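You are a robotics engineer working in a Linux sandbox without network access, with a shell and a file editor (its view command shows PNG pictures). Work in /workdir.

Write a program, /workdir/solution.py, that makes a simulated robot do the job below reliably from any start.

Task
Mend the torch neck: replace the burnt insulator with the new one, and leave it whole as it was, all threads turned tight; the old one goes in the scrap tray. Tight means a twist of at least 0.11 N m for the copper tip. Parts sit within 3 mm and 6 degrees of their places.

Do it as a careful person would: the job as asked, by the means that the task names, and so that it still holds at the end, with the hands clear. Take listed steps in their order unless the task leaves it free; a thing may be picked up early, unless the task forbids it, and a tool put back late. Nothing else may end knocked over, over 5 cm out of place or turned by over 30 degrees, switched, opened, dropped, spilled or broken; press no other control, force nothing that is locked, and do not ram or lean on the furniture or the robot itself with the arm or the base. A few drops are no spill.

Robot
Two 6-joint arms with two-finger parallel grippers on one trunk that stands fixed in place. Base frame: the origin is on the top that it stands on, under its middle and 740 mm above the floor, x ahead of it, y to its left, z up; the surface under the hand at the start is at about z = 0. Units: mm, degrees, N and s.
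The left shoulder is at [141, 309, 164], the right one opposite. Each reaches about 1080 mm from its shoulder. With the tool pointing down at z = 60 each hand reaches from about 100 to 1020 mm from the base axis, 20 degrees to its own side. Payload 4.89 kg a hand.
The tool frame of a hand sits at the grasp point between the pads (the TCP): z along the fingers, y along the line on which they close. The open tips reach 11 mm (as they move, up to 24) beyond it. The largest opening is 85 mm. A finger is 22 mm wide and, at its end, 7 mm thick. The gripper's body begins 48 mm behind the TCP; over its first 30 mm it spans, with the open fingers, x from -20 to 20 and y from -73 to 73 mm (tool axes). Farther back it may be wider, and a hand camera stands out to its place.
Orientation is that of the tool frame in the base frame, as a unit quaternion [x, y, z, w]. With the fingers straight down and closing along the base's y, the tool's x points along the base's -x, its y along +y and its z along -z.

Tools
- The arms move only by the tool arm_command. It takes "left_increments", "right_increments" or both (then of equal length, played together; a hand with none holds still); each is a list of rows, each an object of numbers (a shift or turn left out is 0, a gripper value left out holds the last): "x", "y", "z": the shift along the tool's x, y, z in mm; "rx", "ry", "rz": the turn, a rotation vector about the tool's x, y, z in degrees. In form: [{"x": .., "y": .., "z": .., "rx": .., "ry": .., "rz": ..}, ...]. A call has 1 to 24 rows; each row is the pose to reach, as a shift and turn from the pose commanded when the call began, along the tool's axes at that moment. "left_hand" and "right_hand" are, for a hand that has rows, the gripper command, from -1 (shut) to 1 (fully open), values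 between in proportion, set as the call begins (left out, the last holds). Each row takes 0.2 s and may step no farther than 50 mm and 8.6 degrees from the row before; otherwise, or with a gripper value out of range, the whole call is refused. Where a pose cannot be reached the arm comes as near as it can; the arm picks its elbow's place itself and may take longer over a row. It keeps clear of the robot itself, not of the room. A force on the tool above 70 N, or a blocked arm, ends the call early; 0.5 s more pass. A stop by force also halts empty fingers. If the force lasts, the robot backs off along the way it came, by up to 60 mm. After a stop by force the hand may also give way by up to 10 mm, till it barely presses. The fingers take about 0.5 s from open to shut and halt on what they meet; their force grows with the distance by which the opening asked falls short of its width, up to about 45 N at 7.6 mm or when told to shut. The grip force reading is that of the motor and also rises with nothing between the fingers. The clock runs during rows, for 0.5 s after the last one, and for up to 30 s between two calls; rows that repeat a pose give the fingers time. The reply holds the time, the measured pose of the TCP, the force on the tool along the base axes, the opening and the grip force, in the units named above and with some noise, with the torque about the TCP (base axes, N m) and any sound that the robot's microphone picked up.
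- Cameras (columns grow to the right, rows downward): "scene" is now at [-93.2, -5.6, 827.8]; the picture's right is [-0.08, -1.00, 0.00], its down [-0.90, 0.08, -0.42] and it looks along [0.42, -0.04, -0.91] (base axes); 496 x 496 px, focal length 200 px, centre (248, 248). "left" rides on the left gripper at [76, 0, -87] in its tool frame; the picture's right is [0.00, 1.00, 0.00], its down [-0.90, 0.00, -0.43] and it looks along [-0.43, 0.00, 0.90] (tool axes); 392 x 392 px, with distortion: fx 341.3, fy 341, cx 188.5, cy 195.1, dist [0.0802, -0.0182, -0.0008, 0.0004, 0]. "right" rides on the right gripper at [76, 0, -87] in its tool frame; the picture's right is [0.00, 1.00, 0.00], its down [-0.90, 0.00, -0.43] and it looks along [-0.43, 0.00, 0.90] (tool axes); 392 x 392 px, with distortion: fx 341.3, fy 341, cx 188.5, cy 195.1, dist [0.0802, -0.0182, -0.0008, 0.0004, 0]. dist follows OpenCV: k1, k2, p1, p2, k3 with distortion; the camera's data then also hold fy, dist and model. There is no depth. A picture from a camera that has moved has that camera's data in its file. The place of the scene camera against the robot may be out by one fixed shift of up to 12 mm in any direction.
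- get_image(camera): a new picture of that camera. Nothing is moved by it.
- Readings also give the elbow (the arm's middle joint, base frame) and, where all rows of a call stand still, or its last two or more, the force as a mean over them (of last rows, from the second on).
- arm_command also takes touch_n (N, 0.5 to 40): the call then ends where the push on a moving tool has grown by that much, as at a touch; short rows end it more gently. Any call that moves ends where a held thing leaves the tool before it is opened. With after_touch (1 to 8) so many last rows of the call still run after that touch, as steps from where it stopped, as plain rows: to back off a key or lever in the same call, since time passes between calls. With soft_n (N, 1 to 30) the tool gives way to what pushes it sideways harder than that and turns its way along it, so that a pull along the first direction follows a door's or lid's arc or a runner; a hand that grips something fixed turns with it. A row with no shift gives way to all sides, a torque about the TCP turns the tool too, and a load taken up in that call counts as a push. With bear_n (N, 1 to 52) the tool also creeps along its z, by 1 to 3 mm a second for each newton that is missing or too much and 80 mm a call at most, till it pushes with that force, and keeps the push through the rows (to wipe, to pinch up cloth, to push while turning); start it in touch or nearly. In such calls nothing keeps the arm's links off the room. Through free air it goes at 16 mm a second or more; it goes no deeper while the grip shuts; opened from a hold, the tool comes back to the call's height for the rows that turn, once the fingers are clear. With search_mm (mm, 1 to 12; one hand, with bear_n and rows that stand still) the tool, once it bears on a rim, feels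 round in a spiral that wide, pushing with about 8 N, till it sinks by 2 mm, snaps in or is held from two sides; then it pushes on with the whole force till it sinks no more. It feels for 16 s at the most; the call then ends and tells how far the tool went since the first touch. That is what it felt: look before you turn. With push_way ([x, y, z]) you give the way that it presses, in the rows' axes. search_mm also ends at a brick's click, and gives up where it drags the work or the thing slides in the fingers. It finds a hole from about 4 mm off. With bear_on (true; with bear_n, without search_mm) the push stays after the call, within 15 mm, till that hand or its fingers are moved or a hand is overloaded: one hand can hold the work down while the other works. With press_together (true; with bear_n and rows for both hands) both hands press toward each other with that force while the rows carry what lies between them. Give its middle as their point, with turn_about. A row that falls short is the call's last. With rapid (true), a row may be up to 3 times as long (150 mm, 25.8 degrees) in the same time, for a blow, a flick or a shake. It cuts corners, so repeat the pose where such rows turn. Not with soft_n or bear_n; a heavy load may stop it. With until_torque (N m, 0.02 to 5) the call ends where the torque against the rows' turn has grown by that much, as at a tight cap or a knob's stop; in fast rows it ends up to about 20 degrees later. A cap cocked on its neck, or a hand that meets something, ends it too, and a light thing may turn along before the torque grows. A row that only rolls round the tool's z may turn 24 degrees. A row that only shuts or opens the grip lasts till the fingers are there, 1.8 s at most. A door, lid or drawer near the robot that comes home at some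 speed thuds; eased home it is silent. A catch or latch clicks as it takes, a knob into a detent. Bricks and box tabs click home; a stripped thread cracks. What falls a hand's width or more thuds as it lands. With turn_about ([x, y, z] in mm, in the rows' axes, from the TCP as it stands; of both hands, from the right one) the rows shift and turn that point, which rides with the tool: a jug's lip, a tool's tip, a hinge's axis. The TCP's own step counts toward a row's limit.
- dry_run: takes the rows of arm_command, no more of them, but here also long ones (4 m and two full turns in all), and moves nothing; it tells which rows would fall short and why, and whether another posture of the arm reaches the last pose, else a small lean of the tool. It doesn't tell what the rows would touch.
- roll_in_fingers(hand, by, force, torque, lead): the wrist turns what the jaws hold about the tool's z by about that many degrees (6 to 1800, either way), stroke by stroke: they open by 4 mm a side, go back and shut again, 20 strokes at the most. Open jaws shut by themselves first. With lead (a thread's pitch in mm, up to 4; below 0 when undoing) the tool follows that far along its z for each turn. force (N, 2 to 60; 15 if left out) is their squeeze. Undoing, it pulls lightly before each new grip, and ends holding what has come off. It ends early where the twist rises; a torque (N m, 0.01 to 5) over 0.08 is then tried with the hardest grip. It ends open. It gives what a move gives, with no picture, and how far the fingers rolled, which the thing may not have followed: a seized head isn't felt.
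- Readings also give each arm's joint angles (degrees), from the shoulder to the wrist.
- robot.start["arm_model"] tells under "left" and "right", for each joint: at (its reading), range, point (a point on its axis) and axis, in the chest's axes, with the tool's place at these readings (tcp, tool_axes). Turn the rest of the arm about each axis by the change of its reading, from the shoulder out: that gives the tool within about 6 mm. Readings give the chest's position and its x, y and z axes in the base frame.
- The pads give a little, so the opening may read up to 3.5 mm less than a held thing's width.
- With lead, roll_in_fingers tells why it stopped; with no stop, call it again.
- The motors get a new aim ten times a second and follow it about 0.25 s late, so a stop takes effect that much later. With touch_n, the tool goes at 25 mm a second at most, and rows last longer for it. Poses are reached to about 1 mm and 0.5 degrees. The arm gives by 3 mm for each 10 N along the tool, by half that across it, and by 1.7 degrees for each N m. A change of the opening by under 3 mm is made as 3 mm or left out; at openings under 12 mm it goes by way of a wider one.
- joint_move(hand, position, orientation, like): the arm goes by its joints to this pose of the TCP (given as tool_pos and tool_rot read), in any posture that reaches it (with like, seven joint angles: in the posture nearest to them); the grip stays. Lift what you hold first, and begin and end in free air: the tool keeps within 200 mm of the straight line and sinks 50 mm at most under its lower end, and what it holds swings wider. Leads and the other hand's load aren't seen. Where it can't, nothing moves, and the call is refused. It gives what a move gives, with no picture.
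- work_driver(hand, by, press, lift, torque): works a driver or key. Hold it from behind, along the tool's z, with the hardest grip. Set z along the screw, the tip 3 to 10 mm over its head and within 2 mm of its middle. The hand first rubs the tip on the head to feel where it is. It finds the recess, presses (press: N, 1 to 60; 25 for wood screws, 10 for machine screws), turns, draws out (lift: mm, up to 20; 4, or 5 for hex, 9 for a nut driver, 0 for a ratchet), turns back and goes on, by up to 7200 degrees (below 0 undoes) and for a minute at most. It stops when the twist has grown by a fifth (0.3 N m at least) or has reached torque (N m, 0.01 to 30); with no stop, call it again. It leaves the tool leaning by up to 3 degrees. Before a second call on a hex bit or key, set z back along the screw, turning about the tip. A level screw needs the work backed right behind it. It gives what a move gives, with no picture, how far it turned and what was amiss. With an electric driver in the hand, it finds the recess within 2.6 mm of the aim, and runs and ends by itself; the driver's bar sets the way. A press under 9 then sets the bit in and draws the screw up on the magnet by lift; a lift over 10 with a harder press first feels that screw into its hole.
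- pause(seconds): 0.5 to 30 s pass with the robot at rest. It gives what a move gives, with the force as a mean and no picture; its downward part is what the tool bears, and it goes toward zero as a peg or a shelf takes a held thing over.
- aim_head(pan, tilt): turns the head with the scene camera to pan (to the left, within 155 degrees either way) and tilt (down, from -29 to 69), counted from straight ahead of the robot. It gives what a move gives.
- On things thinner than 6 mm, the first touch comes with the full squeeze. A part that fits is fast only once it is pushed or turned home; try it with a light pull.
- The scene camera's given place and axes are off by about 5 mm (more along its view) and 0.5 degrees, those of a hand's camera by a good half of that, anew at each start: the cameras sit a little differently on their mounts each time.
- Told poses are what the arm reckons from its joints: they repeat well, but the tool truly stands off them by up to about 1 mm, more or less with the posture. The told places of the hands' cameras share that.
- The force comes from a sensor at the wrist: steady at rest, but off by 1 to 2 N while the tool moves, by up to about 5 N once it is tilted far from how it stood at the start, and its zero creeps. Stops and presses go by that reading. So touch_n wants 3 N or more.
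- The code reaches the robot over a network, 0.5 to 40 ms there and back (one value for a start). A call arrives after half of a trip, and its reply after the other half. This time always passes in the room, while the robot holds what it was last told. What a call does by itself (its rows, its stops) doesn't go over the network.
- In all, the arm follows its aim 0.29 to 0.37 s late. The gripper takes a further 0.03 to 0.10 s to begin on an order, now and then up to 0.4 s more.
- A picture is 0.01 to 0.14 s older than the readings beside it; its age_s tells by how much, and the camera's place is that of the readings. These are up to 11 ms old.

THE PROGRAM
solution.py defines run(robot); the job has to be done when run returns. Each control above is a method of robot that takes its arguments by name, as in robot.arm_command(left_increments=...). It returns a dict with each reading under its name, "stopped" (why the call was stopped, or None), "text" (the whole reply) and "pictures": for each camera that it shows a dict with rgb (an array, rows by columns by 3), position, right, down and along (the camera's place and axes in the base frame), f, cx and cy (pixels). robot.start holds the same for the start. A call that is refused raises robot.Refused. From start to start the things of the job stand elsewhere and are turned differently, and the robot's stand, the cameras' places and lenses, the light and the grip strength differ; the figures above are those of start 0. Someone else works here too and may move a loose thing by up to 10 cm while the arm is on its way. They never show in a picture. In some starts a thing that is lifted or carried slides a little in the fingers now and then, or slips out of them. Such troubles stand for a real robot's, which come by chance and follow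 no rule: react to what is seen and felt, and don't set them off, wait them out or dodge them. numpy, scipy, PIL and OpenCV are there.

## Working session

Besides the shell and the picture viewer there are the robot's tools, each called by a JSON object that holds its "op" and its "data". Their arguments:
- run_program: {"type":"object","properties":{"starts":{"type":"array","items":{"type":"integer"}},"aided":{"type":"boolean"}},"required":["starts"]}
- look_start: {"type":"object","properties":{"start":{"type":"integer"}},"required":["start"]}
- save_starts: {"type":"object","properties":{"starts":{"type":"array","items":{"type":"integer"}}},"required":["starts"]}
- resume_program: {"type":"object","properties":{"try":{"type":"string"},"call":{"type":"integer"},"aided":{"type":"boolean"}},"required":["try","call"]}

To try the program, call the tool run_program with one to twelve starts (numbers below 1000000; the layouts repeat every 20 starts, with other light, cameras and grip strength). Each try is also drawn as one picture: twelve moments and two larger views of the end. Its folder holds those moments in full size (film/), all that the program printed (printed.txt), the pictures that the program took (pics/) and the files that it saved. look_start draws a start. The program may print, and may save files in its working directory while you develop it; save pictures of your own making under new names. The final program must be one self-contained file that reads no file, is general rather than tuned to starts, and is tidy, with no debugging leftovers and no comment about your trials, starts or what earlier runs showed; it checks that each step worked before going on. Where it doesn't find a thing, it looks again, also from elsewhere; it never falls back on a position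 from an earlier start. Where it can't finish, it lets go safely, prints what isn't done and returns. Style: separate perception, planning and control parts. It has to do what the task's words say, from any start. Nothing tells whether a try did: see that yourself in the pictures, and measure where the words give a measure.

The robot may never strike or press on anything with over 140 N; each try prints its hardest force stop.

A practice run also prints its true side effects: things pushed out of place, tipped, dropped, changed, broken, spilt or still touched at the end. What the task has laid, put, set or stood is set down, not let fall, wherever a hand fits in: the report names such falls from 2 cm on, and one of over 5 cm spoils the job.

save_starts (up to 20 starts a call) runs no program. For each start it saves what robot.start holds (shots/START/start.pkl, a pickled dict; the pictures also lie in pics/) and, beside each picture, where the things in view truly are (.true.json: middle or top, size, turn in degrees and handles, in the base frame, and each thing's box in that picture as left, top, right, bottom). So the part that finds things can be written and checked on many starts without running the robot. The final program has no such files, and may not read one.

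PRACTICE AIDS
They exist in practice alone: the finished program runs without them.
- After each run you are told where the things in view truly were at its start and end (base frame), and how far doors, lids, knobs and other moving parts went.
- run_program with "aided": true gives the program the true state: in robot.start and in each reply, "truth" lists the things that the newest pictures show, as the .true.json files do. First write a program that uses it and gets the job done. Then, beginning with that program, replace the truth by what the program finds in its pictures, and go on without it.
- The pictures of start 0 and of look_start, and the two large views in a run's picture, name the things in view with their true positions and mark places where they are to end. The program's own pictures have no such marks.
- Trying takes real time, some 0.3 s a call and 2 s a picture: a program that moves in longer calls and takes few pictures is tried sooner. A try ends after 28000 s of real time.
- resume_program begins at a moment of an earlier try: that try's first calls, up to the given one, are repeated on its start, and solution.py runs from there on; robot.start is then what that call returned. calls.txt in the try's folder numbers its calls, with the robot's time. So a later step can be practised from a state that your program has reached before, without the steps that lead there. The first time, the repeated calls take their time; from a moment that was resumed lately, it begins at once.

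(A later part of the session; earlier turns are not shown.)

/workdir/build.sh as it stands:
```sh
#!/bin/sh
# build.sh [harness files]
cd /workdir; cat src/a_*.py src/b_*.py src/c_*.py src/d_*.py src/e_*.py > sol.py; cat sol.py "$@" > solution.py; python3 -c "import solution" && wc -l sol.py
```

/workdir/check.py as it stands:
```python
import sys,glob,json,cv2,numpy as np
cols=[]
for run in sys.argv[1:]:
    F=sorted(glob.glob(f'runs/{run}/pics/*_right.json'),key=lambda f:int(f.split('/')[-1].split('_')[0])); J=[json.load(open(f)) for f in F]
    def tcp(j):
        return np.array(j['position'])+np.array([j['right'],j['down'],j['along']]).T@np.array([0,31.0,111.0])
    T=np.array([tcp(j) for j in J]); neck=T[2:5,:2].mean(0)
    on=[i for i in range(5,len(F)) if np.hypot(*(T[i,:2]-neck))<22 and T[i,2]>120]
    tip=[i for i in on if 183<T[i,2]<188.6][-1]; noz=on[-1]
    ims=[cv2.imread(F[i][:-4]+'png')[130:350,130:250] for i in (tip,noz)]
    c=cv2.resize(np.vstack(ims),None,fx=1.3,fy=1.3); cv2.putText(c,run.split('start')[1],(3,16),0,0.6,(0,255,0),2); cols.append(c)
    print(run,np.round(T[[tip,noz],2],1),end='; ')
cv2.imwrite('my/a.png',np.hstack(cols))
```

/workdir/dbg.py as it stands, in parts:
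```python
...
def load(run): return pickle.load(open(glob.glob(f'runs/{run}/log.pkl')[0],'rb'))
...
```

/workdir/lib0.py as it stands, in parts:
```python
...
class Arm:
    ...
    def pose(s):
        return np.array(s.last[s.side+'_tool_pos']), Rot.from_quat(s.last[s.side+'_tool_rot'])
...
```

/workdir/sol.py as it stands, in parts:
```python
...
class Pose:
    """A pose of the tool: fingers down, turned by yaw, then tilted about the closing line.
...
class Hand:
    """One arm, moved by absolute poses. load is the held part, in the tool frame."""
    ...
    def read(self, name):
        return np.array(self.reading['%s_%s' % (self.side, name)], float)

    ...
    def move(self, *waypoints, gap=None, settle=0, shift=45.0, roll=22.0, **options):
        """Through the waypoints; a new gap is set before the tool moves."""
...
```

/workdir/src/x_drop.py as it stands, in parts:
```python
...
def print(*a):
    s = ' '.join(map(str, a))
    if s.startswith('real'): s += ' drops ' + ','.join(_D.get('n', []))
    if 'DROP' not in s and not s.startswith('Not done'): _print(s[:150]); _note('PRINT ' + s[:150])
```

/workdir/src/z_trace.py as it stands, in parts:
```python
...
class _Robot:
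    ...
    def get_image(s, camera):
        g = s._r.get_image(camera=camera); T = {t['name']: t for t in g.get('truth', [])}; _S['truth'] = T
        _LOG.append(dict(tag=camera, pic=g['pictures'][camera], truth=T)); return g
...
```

View /workdir/my/a.png

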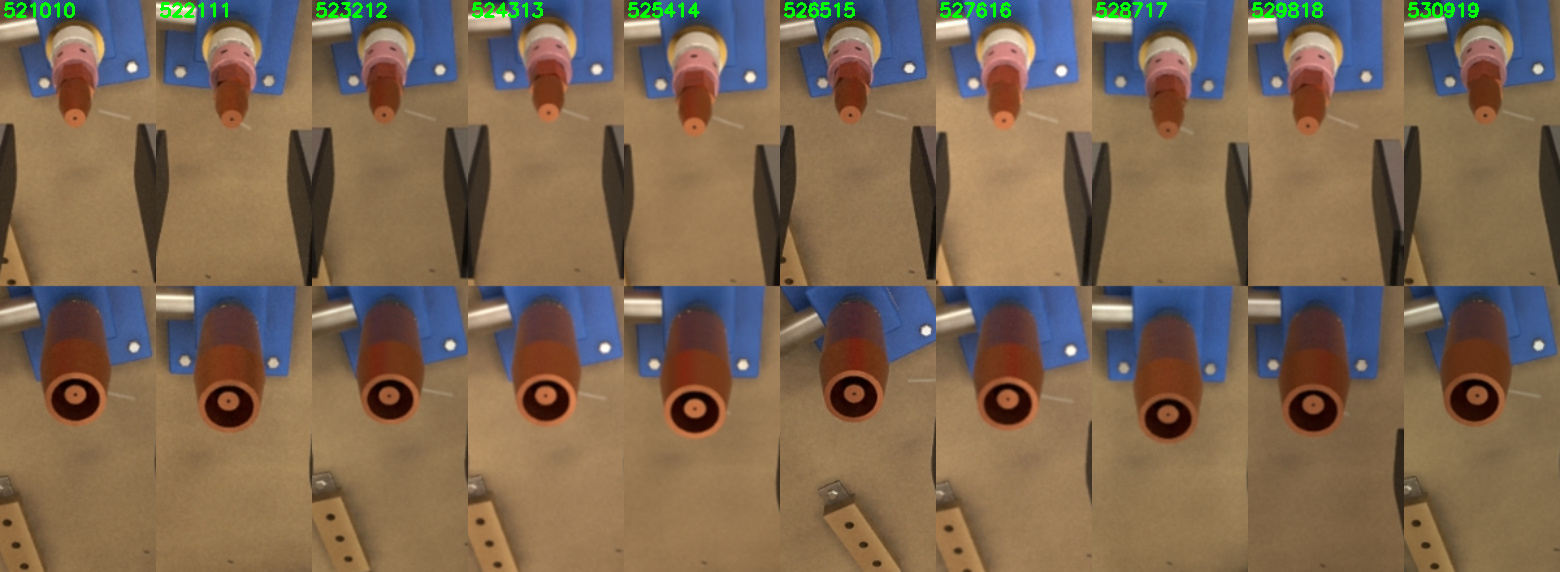

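{"op": "run_program", "data": {"starts": [631000,632101,633202,634303,635404,636505,637606,638707,639808,640909]}}

```text
start 631000: the program ran to its end; ended at 479 s after 325 calls; force stops 0; side effects: none; picture: runs/076_start631000/film.png
truly, at the start (base frame, mm): copper nozzle middle [155.0, 145.0, 109.0], turned -90.0 degrees; neck scrap top [172.0, -90.0, 4.0], turned 168.0 degrees; leaflet middle [506.0, 315.0, 133.0], turned -92.0 degrees
truly, at the end (base frame, mm): copper nozzle middle [155.0, 145.0, 109.0], turned -120.0 degrees; burnt insulator middle [172.0, -89.0, 12.0], turned -166.0 degrees; neck scrap top [172.0, -90.0, 4.0], turned 168.0 degrees; ball valve lever middle [376.0, -298.0, 48.0], turned to 0.0 degrees (shut 90.0, open 0.0); scrap tray middle [172.0, -90.0, 14.0], turned 168.0 degrees; ball valve middle [370.0, -285.0, 22.0], turned -65.0 degrees
truly, parts that move: ball valve lever turns from 90 (shut) to 0 (open) degrees: 0 at the start, 0 to 0 on the way, 0 at the end
Trying again, since the copper tip slipped.
The neck is mended, its tip tight at 0.21 N m; the burnt insulator is in the tray.

start 632101: the program ran to its end; ended at 388 s after 277 calls; force stops 0; side effects: none; picture: runs/076_start632101/film.png
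truly, at the start (base frame, mm): copper nozzle middle [205.0, 45.0, 109.0], turned -90.0 degrees; neck scrap top [237.0, -216.0, 4.0], turned 91.0 degrees; leaflet middle [510.0, 147.0, 133.0], turned -99.0 degrees; ball valve lever middle [426.0, -399.0, 48.0], turned to 0.0 degrees (shut 90.0, open 0.0); ball valve middle [420.0, -385.0, 22.0], turned -65.0 degrees
truly, at the end (base frame, mm): copper tip middle [205.0, 45.0, 121.0], turned 147.0 degrees; copper nozzle middle [205.0, 45.0, 109.0], turned -98.0 degrees; burnt insulator middle [237.0, -216.0, 12.0], turned -69.0 degrees; neck scrap top [238.0, -215.0, 4.0], turned 91.0 degrees; scrap tray middle [238.0, -215.0, 14.0], turned 91.0 degrees; leaflet middle [510.0, 147.0, 133.0], turned -99.0 degrees; ball valve lever middle [426.0, -399.0, 48.0], turned to 0.0 degrees (shut 90.0, open 0.0); ball valve middle [420.0, -385.0, 22.0], turned -65.0 degrees
truly, parts that move: ball valve lever turns from 90 (shut) to 0 (open) degrees: 0 at the start, 0 to 0 on the way, 0 at the end
The neck is mended, its tip tight at 0.18 N m; the burnt insulator is in the tray.

start 633202: the program ran to its end; ended at 426 s after 278 calls; force stops 0; side effects: none; picture: runs/076_start633202/film.png
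truly, at the start (base frame, mm): new insulator middle [155.0, 42.0, 8.0], turned 93.0 degrees; copper nozzle middle [255.0, 95.0, 109.0], turned -90.0 degrees; neck scrap top [190.0, -78.0, 4.0], turned 9.0 degrees; leaflet middle [509.0, 390.0, 133.0], turned -99.0 degrees; ball valve lever middle [476.0, -349.0, 48.0], turned to 0.0 degrees (shut 90.0, open 0.0); ball valve middle [470.0, -335.0, 22.0], turned -65.0 degrees; scrap tray middle [190.0, -78.0, 14.0], turned 9.0 degrees
truly, at the end (base frame, mm): copper nozzle middle [255.0, 95.0, 109.0], turned -150.0 degrees; burnt insulator middle [189.0, -79.0, 12.0], turned -89.0 degrees; neck scrap top [190.0, -78.0, 4.0], turned 9.0 degrees; scrap tray middle [190.0, -78.0, 14.0], turned 9.0 degrees; ball valve lever middle [476.0, -349.0, 48.0], turned to 0.0 degrees (shut 90.0, open 0.0); ball valve middle [470.0, -335.0, 22.0], turned -65.0 degrees
truly, parts that move: ball valve lever turns from 90 (shut) to 0 (open) degrees: 0 at the start, 0 to 0 on the way, 0 at the end
The neck is mended, its tip tight at 0.19 N m; the burnt insulator is in the tray.

start 634303: the program ran to its end; ended at 399 s after 282 calls; force stops 0; side effects: none; picture: runs/076_start634303/film.png
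truly, at the start (base frame, mm): new insulator middle [303.0, 193.0, 8.0], turned -5.0 degrees; copper nozzle middle [305.0, 95.0, 109.0], turned -90.0 degrees; neck scrap top [343.0, -69.0, 4.0], turned -74.0 degrees; leaflet middle [527.0, 382.0, 133.0], turned -71.0 degrees; ball valve lever middle [526.0, -349.0, 48.0], turned to 0.0 degrees (shut 90.0, open 0.0); ball valve middle [520.0, -335.0, 22.0], turned -65.0 degrees; scrap tray middle [343.0, -69.0, 14.0], turned -74.0 degrees
truly, at the end (base frame, mm): copper nozzle middle [305.0, 95.0, 109.0], turned -90.0 degrees; burnt insulator middle [342.0, -69.0, 12.0], turned -90.0 degrees; neck scrap top [343.0, -69.0, 4.0], turned -74.0 degrees; scrap tray middle [343.0, -69.0, 14.0], turned -74.0 degrees; ball valve lever middle [526.0, -349.0, 48.0], turned to 0.0 degrees (shut 90.0, open 0.0); ball valve middle [520.0, -335.0, 22.0], turned -65.0 degrees
truly, parts that move: ball valve lever turns from 90 (shut) to 0 (open) degrees: 0 at the start, 0 to 0 on the way, 0 at the end
The neck is mended, its tip tight at 0.13 N m; the burnt insulator is in the tray.

start 635404: the program ran to its end; ended at 399 s after 271 calls; force stops 0; side effects: none; picture: runs/076_start635404/film.png
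truly, at the start (base frame, mm): new insulator middle [358.0, -248.0, 8.0], turned 23.0 degrees; copper nozzle middle [305.0, 45.0, 109.0], turned -90.0 degrees; neck scrap top [401.0, -109.0, 4.0], turned -100.0 degrees; ball valve lever middle [526.0, -399.0, 48.0], turned to 0.0 degrees (shut 90.0, open 0.0); ball valve middle [520.0, -385.0, 22.0], turned -65.0 degrees; leaflet middle [551.0, 282.0, 133.0], turned -72.0 degrees; scrap tray middle [401.0, -109.0, 14.0], turned -100.0 degrees
truly, at the end (base frame, mm): copper nozzle middle [305.0, 45.0, 109.0], turned -90.0 degrees; burnt insulator middle [398.0, -108.0, 12.0], turned -84.0 degrees; neck scrap top [401.0, -109.0, 4.0], turned -100.0 degrees; scrap tray middle [401.0, -109.0, 14.0], turned -100.0 degrees; ball valve lever middle [526.0, -399.0, 48.0], turned to 0.0 degrees (shut 90.0, open 0.0)
truly, parts that move: ball valve lever turns from 90 (shut) to 0 (open) degrees: 0 at the start, 0 to 0 on the way, 0 at the end
The neck is mended, its tip tight at 0.17 N m; the burnt insulator is in the tray.

start 636505: the program ran to its end; ended at 411 s after 287 calls; force stops 0; side effects: none; picture: runs/076_start636505/film.png
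truly, at the start (base frame, mm): new insulator middle [230.0, 75.0, 8.0], turned -44.0 degrees; copper nozzle middle [305.0, 145.0, 109.0], turned -90.0 degrees; neck scrap top [360.0, -103.0, 4.0], turned -103.0 degrees; leaflet middle [569.0, 406.0, 133.0], turned -106.0 degrees; scrap tray middle [360.0, -103.0, 14.0], turned -103.0 degrees
truly, at the end (base frame, mm): copper tip middle [305.0, 145.0, 121.0], turned -94.0 degrees; copper nozzle middle [305.0, 145.0, 109.0], turned -90.0 degrees; burnt insulator middle [359.0, -103.0, 12.0], turned -90.0 degrees; neck scrap top [360.0, -103.0, 4.0], turned -103.0 degrees; scrap tray middle [360.0, -103.0, 14.0], turned -103.0 degrees; ball valve lever middle [526.0, -298.0, 48.0], turned to 0.0 degrees (shut 90.0, open 0.0); ball valve middle [520.0, -285.0, 22.0], turned -65.0 degrees
truly, parts that move: ball valve lever turns from 90 (shut) to 0 (open) degrees: 0 at the start, 0 to 0 on the way, 0 at the end
The neck is mended, its tip tight at 0.19 N m; the burnt insulator is in the tray.

start 637606: the program ran to its end; ended at 402 s after 261 calls; force stops 0; side effects: none; picture: runs/076_start637606/film.png
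truly, at the start (base frame, mm): new insulator middle [207.0, -16.0, 8.0], turned -5.0 degrees; copper nozzle middle [305.0, 95.0, 109.0], turned -90.0 degrees; neck scrap top [381.0, -56.0, 4.0], turned 37.0 degrees; leaflet middle [528.0, 324.0, 133.0], turned -82.0 degrees; scrap tray middle [381.0, -56.0, 14.0], turned 37.0 degrees; ball valve lever middle [526.0, -349.0, 48.0], turned to 0.0 degrees (shut 90.0, open 0.0); ball valve middle [520.0, -335.0, 22.0], turned -65.0 degrees
truly, at the end (base frame, mm): copper nozzle middle [305.0, 95.0, 109.0], turned -90.0 degrees; burnt insulator middle [380.0, -58.0, 12.0], turned -119.0 degrees; neck scrap top [381.0, -56.0, 4.0], turned 37.0 degrees; scrap tray middle [381.0, -56.0, 14.0], turned 37.0 degrees; ball valve lever middle [526.0, -349.0, 48.0], turned to 0.0 degrees (shut 90.0, open 0.0); ball valve middle [520.0, -335.0, 22.0], turned -65.0 degrees
truly, parts that move: ball valve lever turns from 90 (shut) to 0 (open) degrees: 0 at the start, 0 to 0 on the way, 0 at the end
The neck is mended, its tip tight at 0.17 N m; the burnt insulator is in the tray.

start 638707: the program ran to its end; ended at 436 s after 298 calls; force stops 0; side effects: none; picture: runs/076_start638707/film.png
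truly, at the start (base frame, mm): new insulator middle [168.0, -79.0, 8.0], turned -65.0 degrees; copper nozzle middle [255.0, 95.0, 109.0], turned -90.0 degrees; neck scrap top [435.0, -106.0, 4.0], turned -60.0 degrees; leaflet middle [505.0, 338.0, 133.0], turned -71.0 degrees; scrap tray middle [435.0, -106.0, 14.0], turned -60.0 degrees; ball valve lever middle [476.0, -348.0, 48.0], turned to 0.0 degrees (shut 90.0, open 0.0)
truly, at the end (base frame, mm): copper tip middle [255.0, 95.0, 121.0], turned -92.0 degrees; copper nozzle middle [255.0, 95.0, 109.0], turned -90.0 degrees; burnt insulator middle [438.0, -109.0, 12.0], turned -90.0 degrees; neck scrap top [435.0, -106.0, 4.0], turned -60.0 degrees; scrap tray middle [435.0, -106.0, 14.0], turned -60.0 degrees; ball valve lever middle [476.0, -348.0, 48.0], turned to 0.0 degrees (shut 90.0, open 0.0); ball valve middle [470.0, -335.0, 22.0], turned -65.0 degrees
truly, parts that move: ball valve lever turns from 90 (shut) to 0 (open) degrees: 0 at the start, 0 to 0 on the way, 0 at the end
The neck is mended, its tip tight at 0.17 N m; the burnt insulator is in the tray.

start 639808: the program ran to its end; ended at 396 s after 266 calls; force stops 0; side effects: none; picture: runs/076_start639808/film.png
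truly, at the start (base frame, mm): new insulator middle [323.0, 7.0, 8.0], turned -48.0 degrees; copper nozzle middle [305.0, 95.0, 109.0], turned -90.0 degrees; neck scrap top [417.0, -130.0, 4.0], turned -100.0 degrees; leaflet middle [605.0, 318.0, 133.0], turned -74.0 degrees; scrap tray middle [417.0, -130.0, 14.0], turned -100.0 degrees; ball valve lever middle [526.0, -349.0, 48.0], turned to 0.0 degrees (shut 90.0, open 0.0); ball valve middle [520.0, -335.0, 22.0], turned -65.0 degrees
truly, at the end (base frame, mm): copper nozzle middle [305.0, 95.0, 109.0], turned -90.0 degrees; burnt insulator middle [416.0, -131.0, 12.0], turned -75.0 degrees; neck scrap top [417.0, -130.0, 4.0], turned -100.0 degrees; scrap tray middle [417.0, -130.0, 14.0], turned -100.0 degrees; ball valve lever middle [526.0, -349.0, 48.0], turned to 0.0 degrees (shut 90.0, open 0.0); ball valve middle [520.0, -335.0, 22.0], turned -65.0 degrees
truly, parts that move: ball valve lever turns from 90 (shut) to 0 (open) degrees: 0 at the start, 0 to 0 on the way, 0 at the end
The neck is mended, its tip tight at 0.18 N m; the burnt insulator is in the tray.

start 640909: the program ran to its end; ended at 399 s after 272 calls; force stops 0; side effects: none; picture: runs/076_start640909/film.png
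truly, at the start (base frame, mm): copper nozzle middle [255.0, 95.0, 109.0], turned -90.0 degrees; neck scrap top [266.0, -88.0, 4.0], turned -124.0 degrees; leaflet middle [583.0, 230.0, 133.0], turned -84.0 degrees; ball valve middle [470.0, -335.0, 22.0], turned -65.0 degrees; scrap tray middle [266.0, -88.0, 14.0], turned -124.0 degrees
truly, at the end (base frame, mm): copper tip middle [255.0, 95.0, 121.0], turned -49.0 degrees; copper nozzle middle [255.0, 95.0, 109.0], turned -90.0 degrees; burnt insulator middle [267.0, -88.0, 12.0], turned -90.0 degrees; neck scrap top [266.0, -88.0, 4.0], turned -124.0 degrees; scrap tray middle [266.0, -88.0, 14.0], turned -124.0 degrees; ball valve middle [470.0, -335.0, 22.0], turned -65.0 degrees
The neck is mended, its tip tight at 0.18 N m; the burnt insulator is in the tray.
```

```bash
cd /workdir && python3 check.py $(cd runs; ls -d 076_*); echo; cat src/x_tight.py; tail -62 runs/076_start634303/calls.txt | tr '\n' ';' | sed 's/ s arm_command//g'
```

```text
076_start631000 [187.5 190.6]; 076_start632101 [187.5 190.6]; 076_start633202 [187.3 191.8]; 076_start634303 [187.6 190.3]; 076_start635404 [187.2 190.3]; 076_start636505 [187.4 189.9]; 076_start637606 [187.7 190.2]; 076_start638707 [186.8 190.3]; 076_start639808 [187.3 190. ]; 076_start640909 [187.7 190.3]; 
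def _m(robot):
    h=Hand(robot,'right'); _S['hand']=h
    def rep(t):
        g=_S['robot'].get_image(camera='right'); T={x['name']:x for x in g['truth']}
        print('%s yaw %.1f Tz %.3f gf %.1f gap %.1f tip %s %s'%(t,h.pose.yaw,h.read('wrist_torque')[2],h.read('gripper_force'),h.gap,T['copper tip']['yaw'],T['copper tip']['centre'][2]))
    def rel():
        h.move(h.pose,gap=24,settle=2); rep('  released')
        h.move(Pose(h.pose.place,h.unwound_yaw+100),settle=1); h.move(h.pose,gap=0,settle=2)
    rep('start'); rel()
    h.move(Pose(h.pose.place,h.pose.yaw-40),roll=3); rep('slow40'); rel()
    h.move(Pose(h.pose.place,h.pose.yaw-60),roll=3); rep('slow60'); rel()
    h.move(Pose(h.pose.place,h.pose.yaw-120),roll=10); rep('mid120'); rel()
    h.move(Pose(h.pose.place,h.pose.yaw-200),roll=22); rep('fast200'); rel()
    for tq in (0.15,0.2,0.3):
        r=robot.roll_in_fingers(hand='right',by=90,force=60,torque=tq,lead=1.25); h.reading=r; h.take_measured_pose()
        print([l for l in r['text'].split('\n') if not l.startswith(('left','right_','chest','head','truth'))]); rep('roll %.2f'%tq)
    h.move(h.pose,gap=0,settle=2)
    for k in range(10):
        h.move(Pose(h.pose.place,h.pose.yaw+4),roll=2); rep('back')
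_main=_m
221 292.8;222 296.6;223 300.8;224 304.6;225 308.8;226 312.6;227 316.8;228 320.6;229 324.9;230 328.7;231 332.9;232 334.8;233 336.8;234 338.8;235 340.4;236 342.0;237 343.6;238 345.2;239 346.9;240 348.5;241 350.1;242 351.7;243 353.3;244 354.3;245 355.7;246 355.8 s get_image;247 357.3 s dry_run;248 357.4 s dry_run;249 360.0;250 361.0;251 361.0 s get_image;252 362.6 s dry_run;253 362.7 s dry_run;254 364.7;255 368.1;256 369.1;257 370.1;258 370.1 s get_image;259 371.4;260 371.8 s dry_run;261 372.0 s dry_run;262 373.0;263 374.0;264 375.0;265 376.2;266 377.0;267 378.0;268 379.2;269 382.6;270 386.2;271 388.1;272 389.1;273 390.3;274 391.1;275 392.1;276 393.5;277 393.5 s get_image;278 393.7 s dry_run;279 396.3;280 396.3 s get_image;281 396.5 s dry_run;282 398.9;
```

View /workdir/my/a.png

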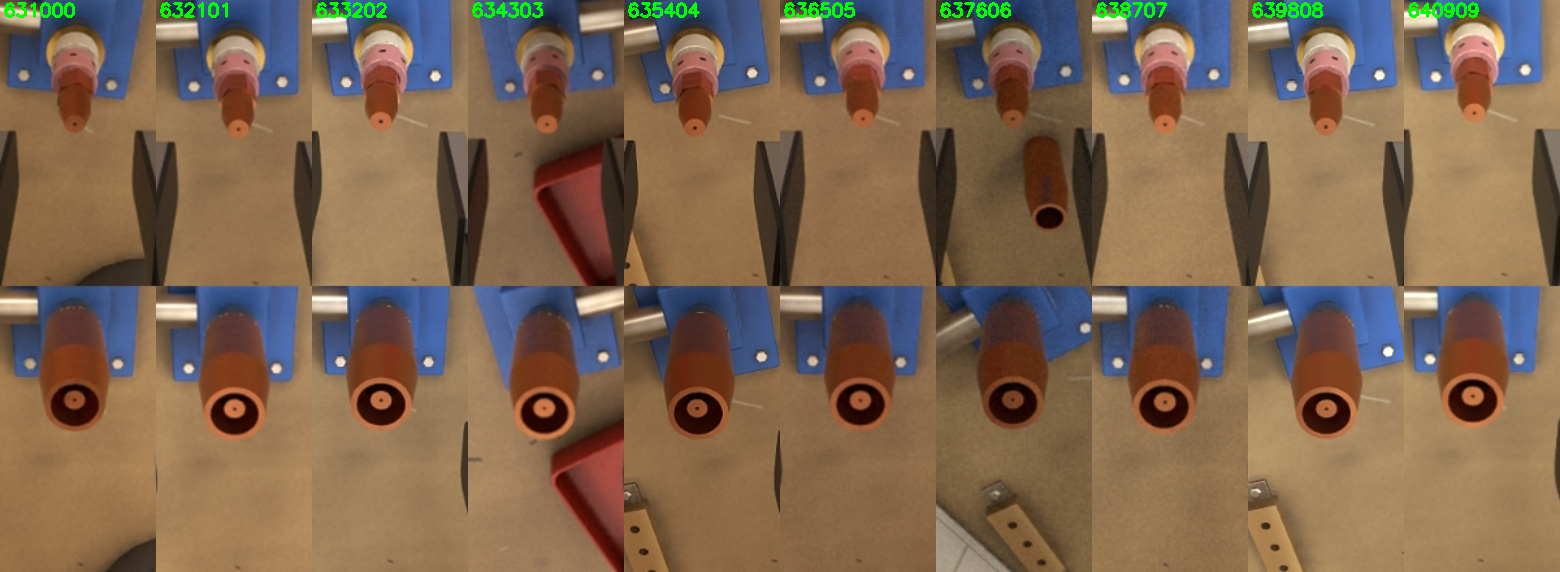

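```bash
cd /workdir && cat > src/x_meas.py <<'E'
def _main(robot):
    h=Hand(robot,'right'); _S['hand']=h
    def tz(n=5): return np.round([robot.pause(seconds=0.5)['right_wrist_torque'][2] for _ in range(n)],3)
    def tip():
        t={x['name']:x for x in _S['robot'].get_image(camera='right')['truth']}['copper tip']; return t['yaw'],t['centre'][2]
    print('held',h.twist,tz(),'grip',h.read('gripper_force'),tip())
    h.move(h.pose,gap=24,settle=2); print('open',tz(),tip())
    h.move(Pose(h.pose.place,h.unwound_yaw),settle=1); print('open',tz()); h.move(h.pose,gap=0,settle=2); print('shut',tz())
    out=[]
    for k in range(8):
        h.move(Pose(h.pose.place,h.pose.yaw-8),roll=2); out.append((round(h.twist,2),tip()[0]))
    print('on',out); out=[]
    for k in range(12):
        h.move(Pose(h.pose.place,h.pose.yaw+3),roll=1); out.append((round(h.twist,2),tip()[0]))
    print('back',out)
E
./build.sh src/z_trace.py src/x_meas.py
```

```text
1738 sol.py
```

{"op": "resume_program", "data": {"try": "076_start634303", "call": 243, "aided": true}}

```text
start 634303: the program ran to its end; ended at 406 s after 65 calls; force stops 0; side effects: neck tip is still touched; picture: runs/077_start634303/film.png
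truly, at the start (base frame, mm): new insulator middle [303.0, 193.0, 8.0], turned -5.0 degrees; copper nozzle middle [305.0, 95.0, 109.0], turned -90.0 degrees; neck scrap top [343.0, -69.0, 4.0], turned -74.0 degrees; leaflet middle [527.0, 382.0, 133.0], turned -71.0 degrees; ball valve lever middle [526.0, -349.0, 48.0], turned to 0.0 degrees (shut 90.0, open 0.0); ball valve middle [520.0, -335.0, 22.0], turned -65.0 degrees; scrap tray middle [343.0, -69.0, 14.0], turned -74.0 degrees
truly, at the end (base frame, mm): new insulator middle [305.0, 95.0, 82.0], turned -6.0 degrees; gas diffuser middle [305.0, 95.0, 99.0], turned -91.0 degrees; copper tip middle [305.0, 95.0, 121.0], turned -149.0 degrees; copper nozzle middle [405.0, 160.0, 35.0], turned -90.0 degrees; burnt insulator middle [342.0, -69.0, 12.0], turned -90.0 degrees; neck scrap top [343.0, -69.0, 4.0], turned -74.0 degrees; scrap tray middle [343.0, -69.0, 14.0], turned -74.0 degrees; leaflet middle [527.0, 382.0, 133.0], turned -71.0 degrees
truly, parts that move: ball valve lever turns from 90 (shut) to 0 (open) degrees: 0 at the start, 0 to 0 on the way, 0 at the end
held 0.13 [ 0. -0. -0. -0.  0.] grip 60.1 (-156.0, 121.0)
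open [-0. -0. -0. -0. -0.] (-156.0, 121.0)
open [ 0.  0. -0. -0. -0.]
shut [-0.   0.1  0.   0.1  0. ]
on [(0.15, -156.0), (0.12, -156.0), (0.22, -157.0), (0.13, -157.0), (0.15, -157.0), (0.23, -158.0), (0.12, -158.0), (0.18, -158.0)]
back [(-0.2, -158.0), (-0.23, -157.0), (-0.22, -156.0), (-0.16, -156.0), (-0.14, -155.0), (-0.09, -154.0), (-0.1, -154.0), (-0.1, -154.0), (-0.12, -153.0), (-0.16, -153.0), (-0.18, -152.0), (-0.16, -149.0)]
real 103 sim 406
```

```bash
cd /workdir && ./build.sh && cmp solution.py sol_v7.py && cmp solution.py runs/076_start640909/solution.py && cmp solution.py runs/075_start521010/solution.py && echo identical; grep -c "_pk\|truth\|open(" solution.py; grep -h "Trying" runs/07[56]_*/printed.txt; python3 - <<'E'
import glob,cv2,json,numpy as np
rows=[]
for run in ('075_start525414','076_start631000'):
    F=sorted(glob.glob(f'runs/{run}/pics/*_right.json'),key=lambda f:int(f.split('/')[-1].split('_')[0]))
    z=[json.load(open(f))['position'][2] for f in F]
    k=[i for i in range(9,len(F)) if 333<z[i]<341][0]
    ims=[]
    for f in F[k-1:k+4]:
        im=cv2.resize(cv2.imread(f[:-4]+'png'),(280,280)); cv2.putText(im,run[9:]+' #'+f.split('/')[-1][:3],(3,16),0,0.5,(0,255,0),1); ims.append(im)
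    rows.append(np.hstack(ims))
cv2.imwrite('my/a.png',np.vstack(rows))
E
```

```text
1738 sol.py
identical
0
Trying again, since the copper nozzle slipped.
Trying again, since the copper tip slipped.
Traceback (most recent call last):
  File "<stdin>", line 6, in <module>
IndexError: list index out of range
```

View /workdir/my/a.png

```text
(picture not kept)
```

```bash
cd /workdir && python3 - <<'E'
import glob,cv2,numpy as np
ims=[]
for run in ('075_start525414','076_start631000'):
    F=sorted(glob.glob(f'runs/{run}/pics/*_right.png'),key=lambda f:int(f.split('/')[-1].split('_')[0]))[8:]
    for f in F:
        im=cv2.resize(cv2.imread(f),(160,160)); cv2.putText(im,run[9:12]+' #'+f.split('/')[-1][:3],(3,14),0,0.45,(0,255,0),1); ims.append(im)
    while len(ims)%9: ims.append(ims[0]*0)
cv2.imwrite('my/b.png',np.vstack([np.hstack(ims[i:i+9]) for i in range(0,len(ims),9)]))
E
```

```text
(no output)
```

View /workdir/my/b.png

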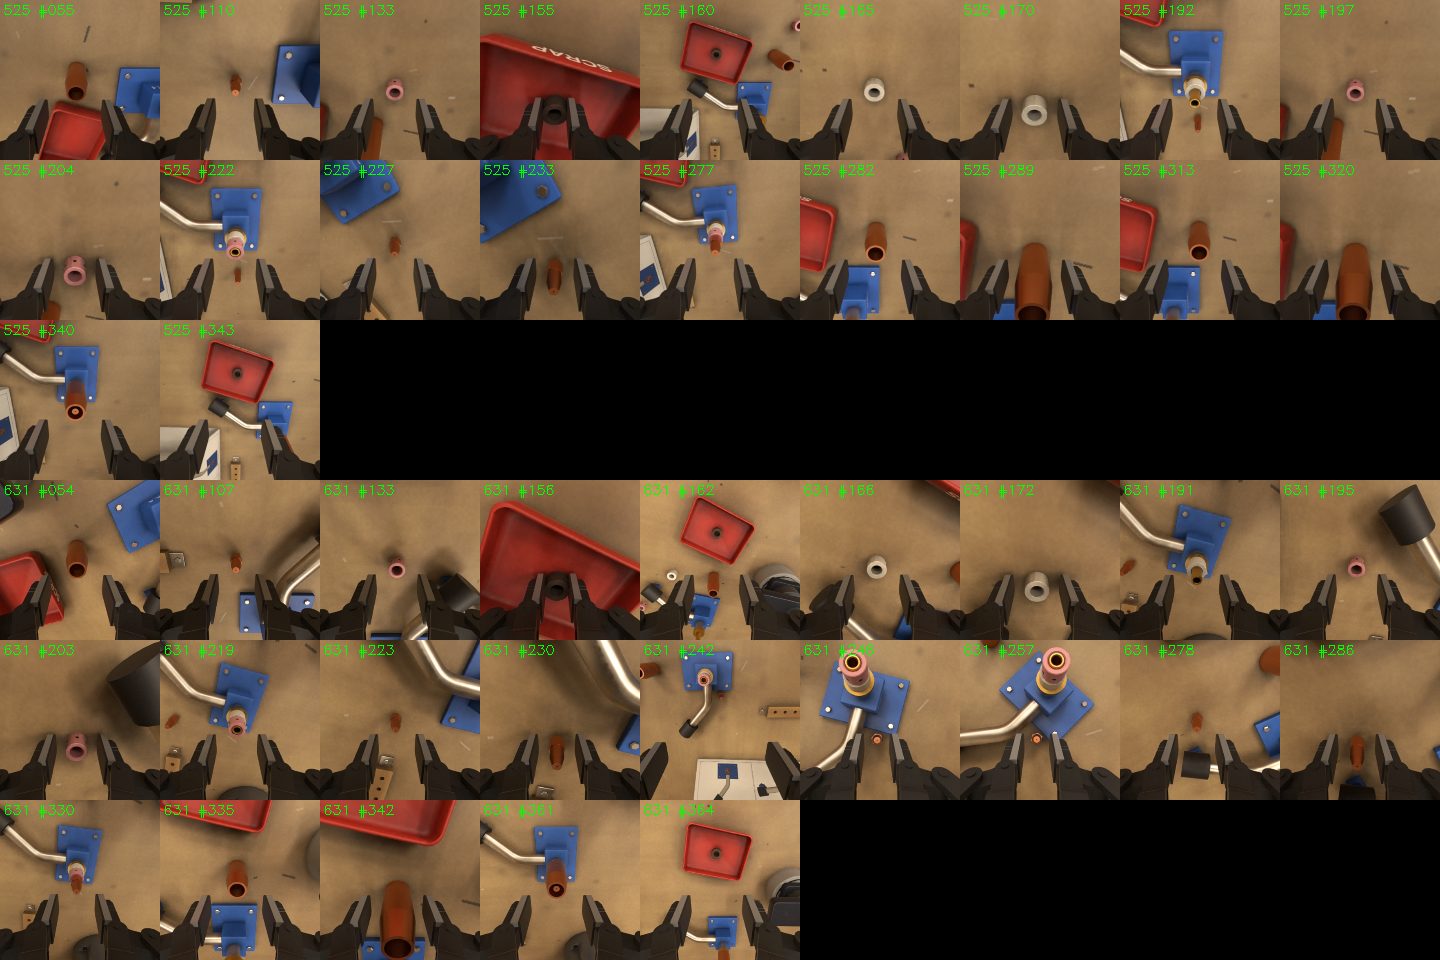

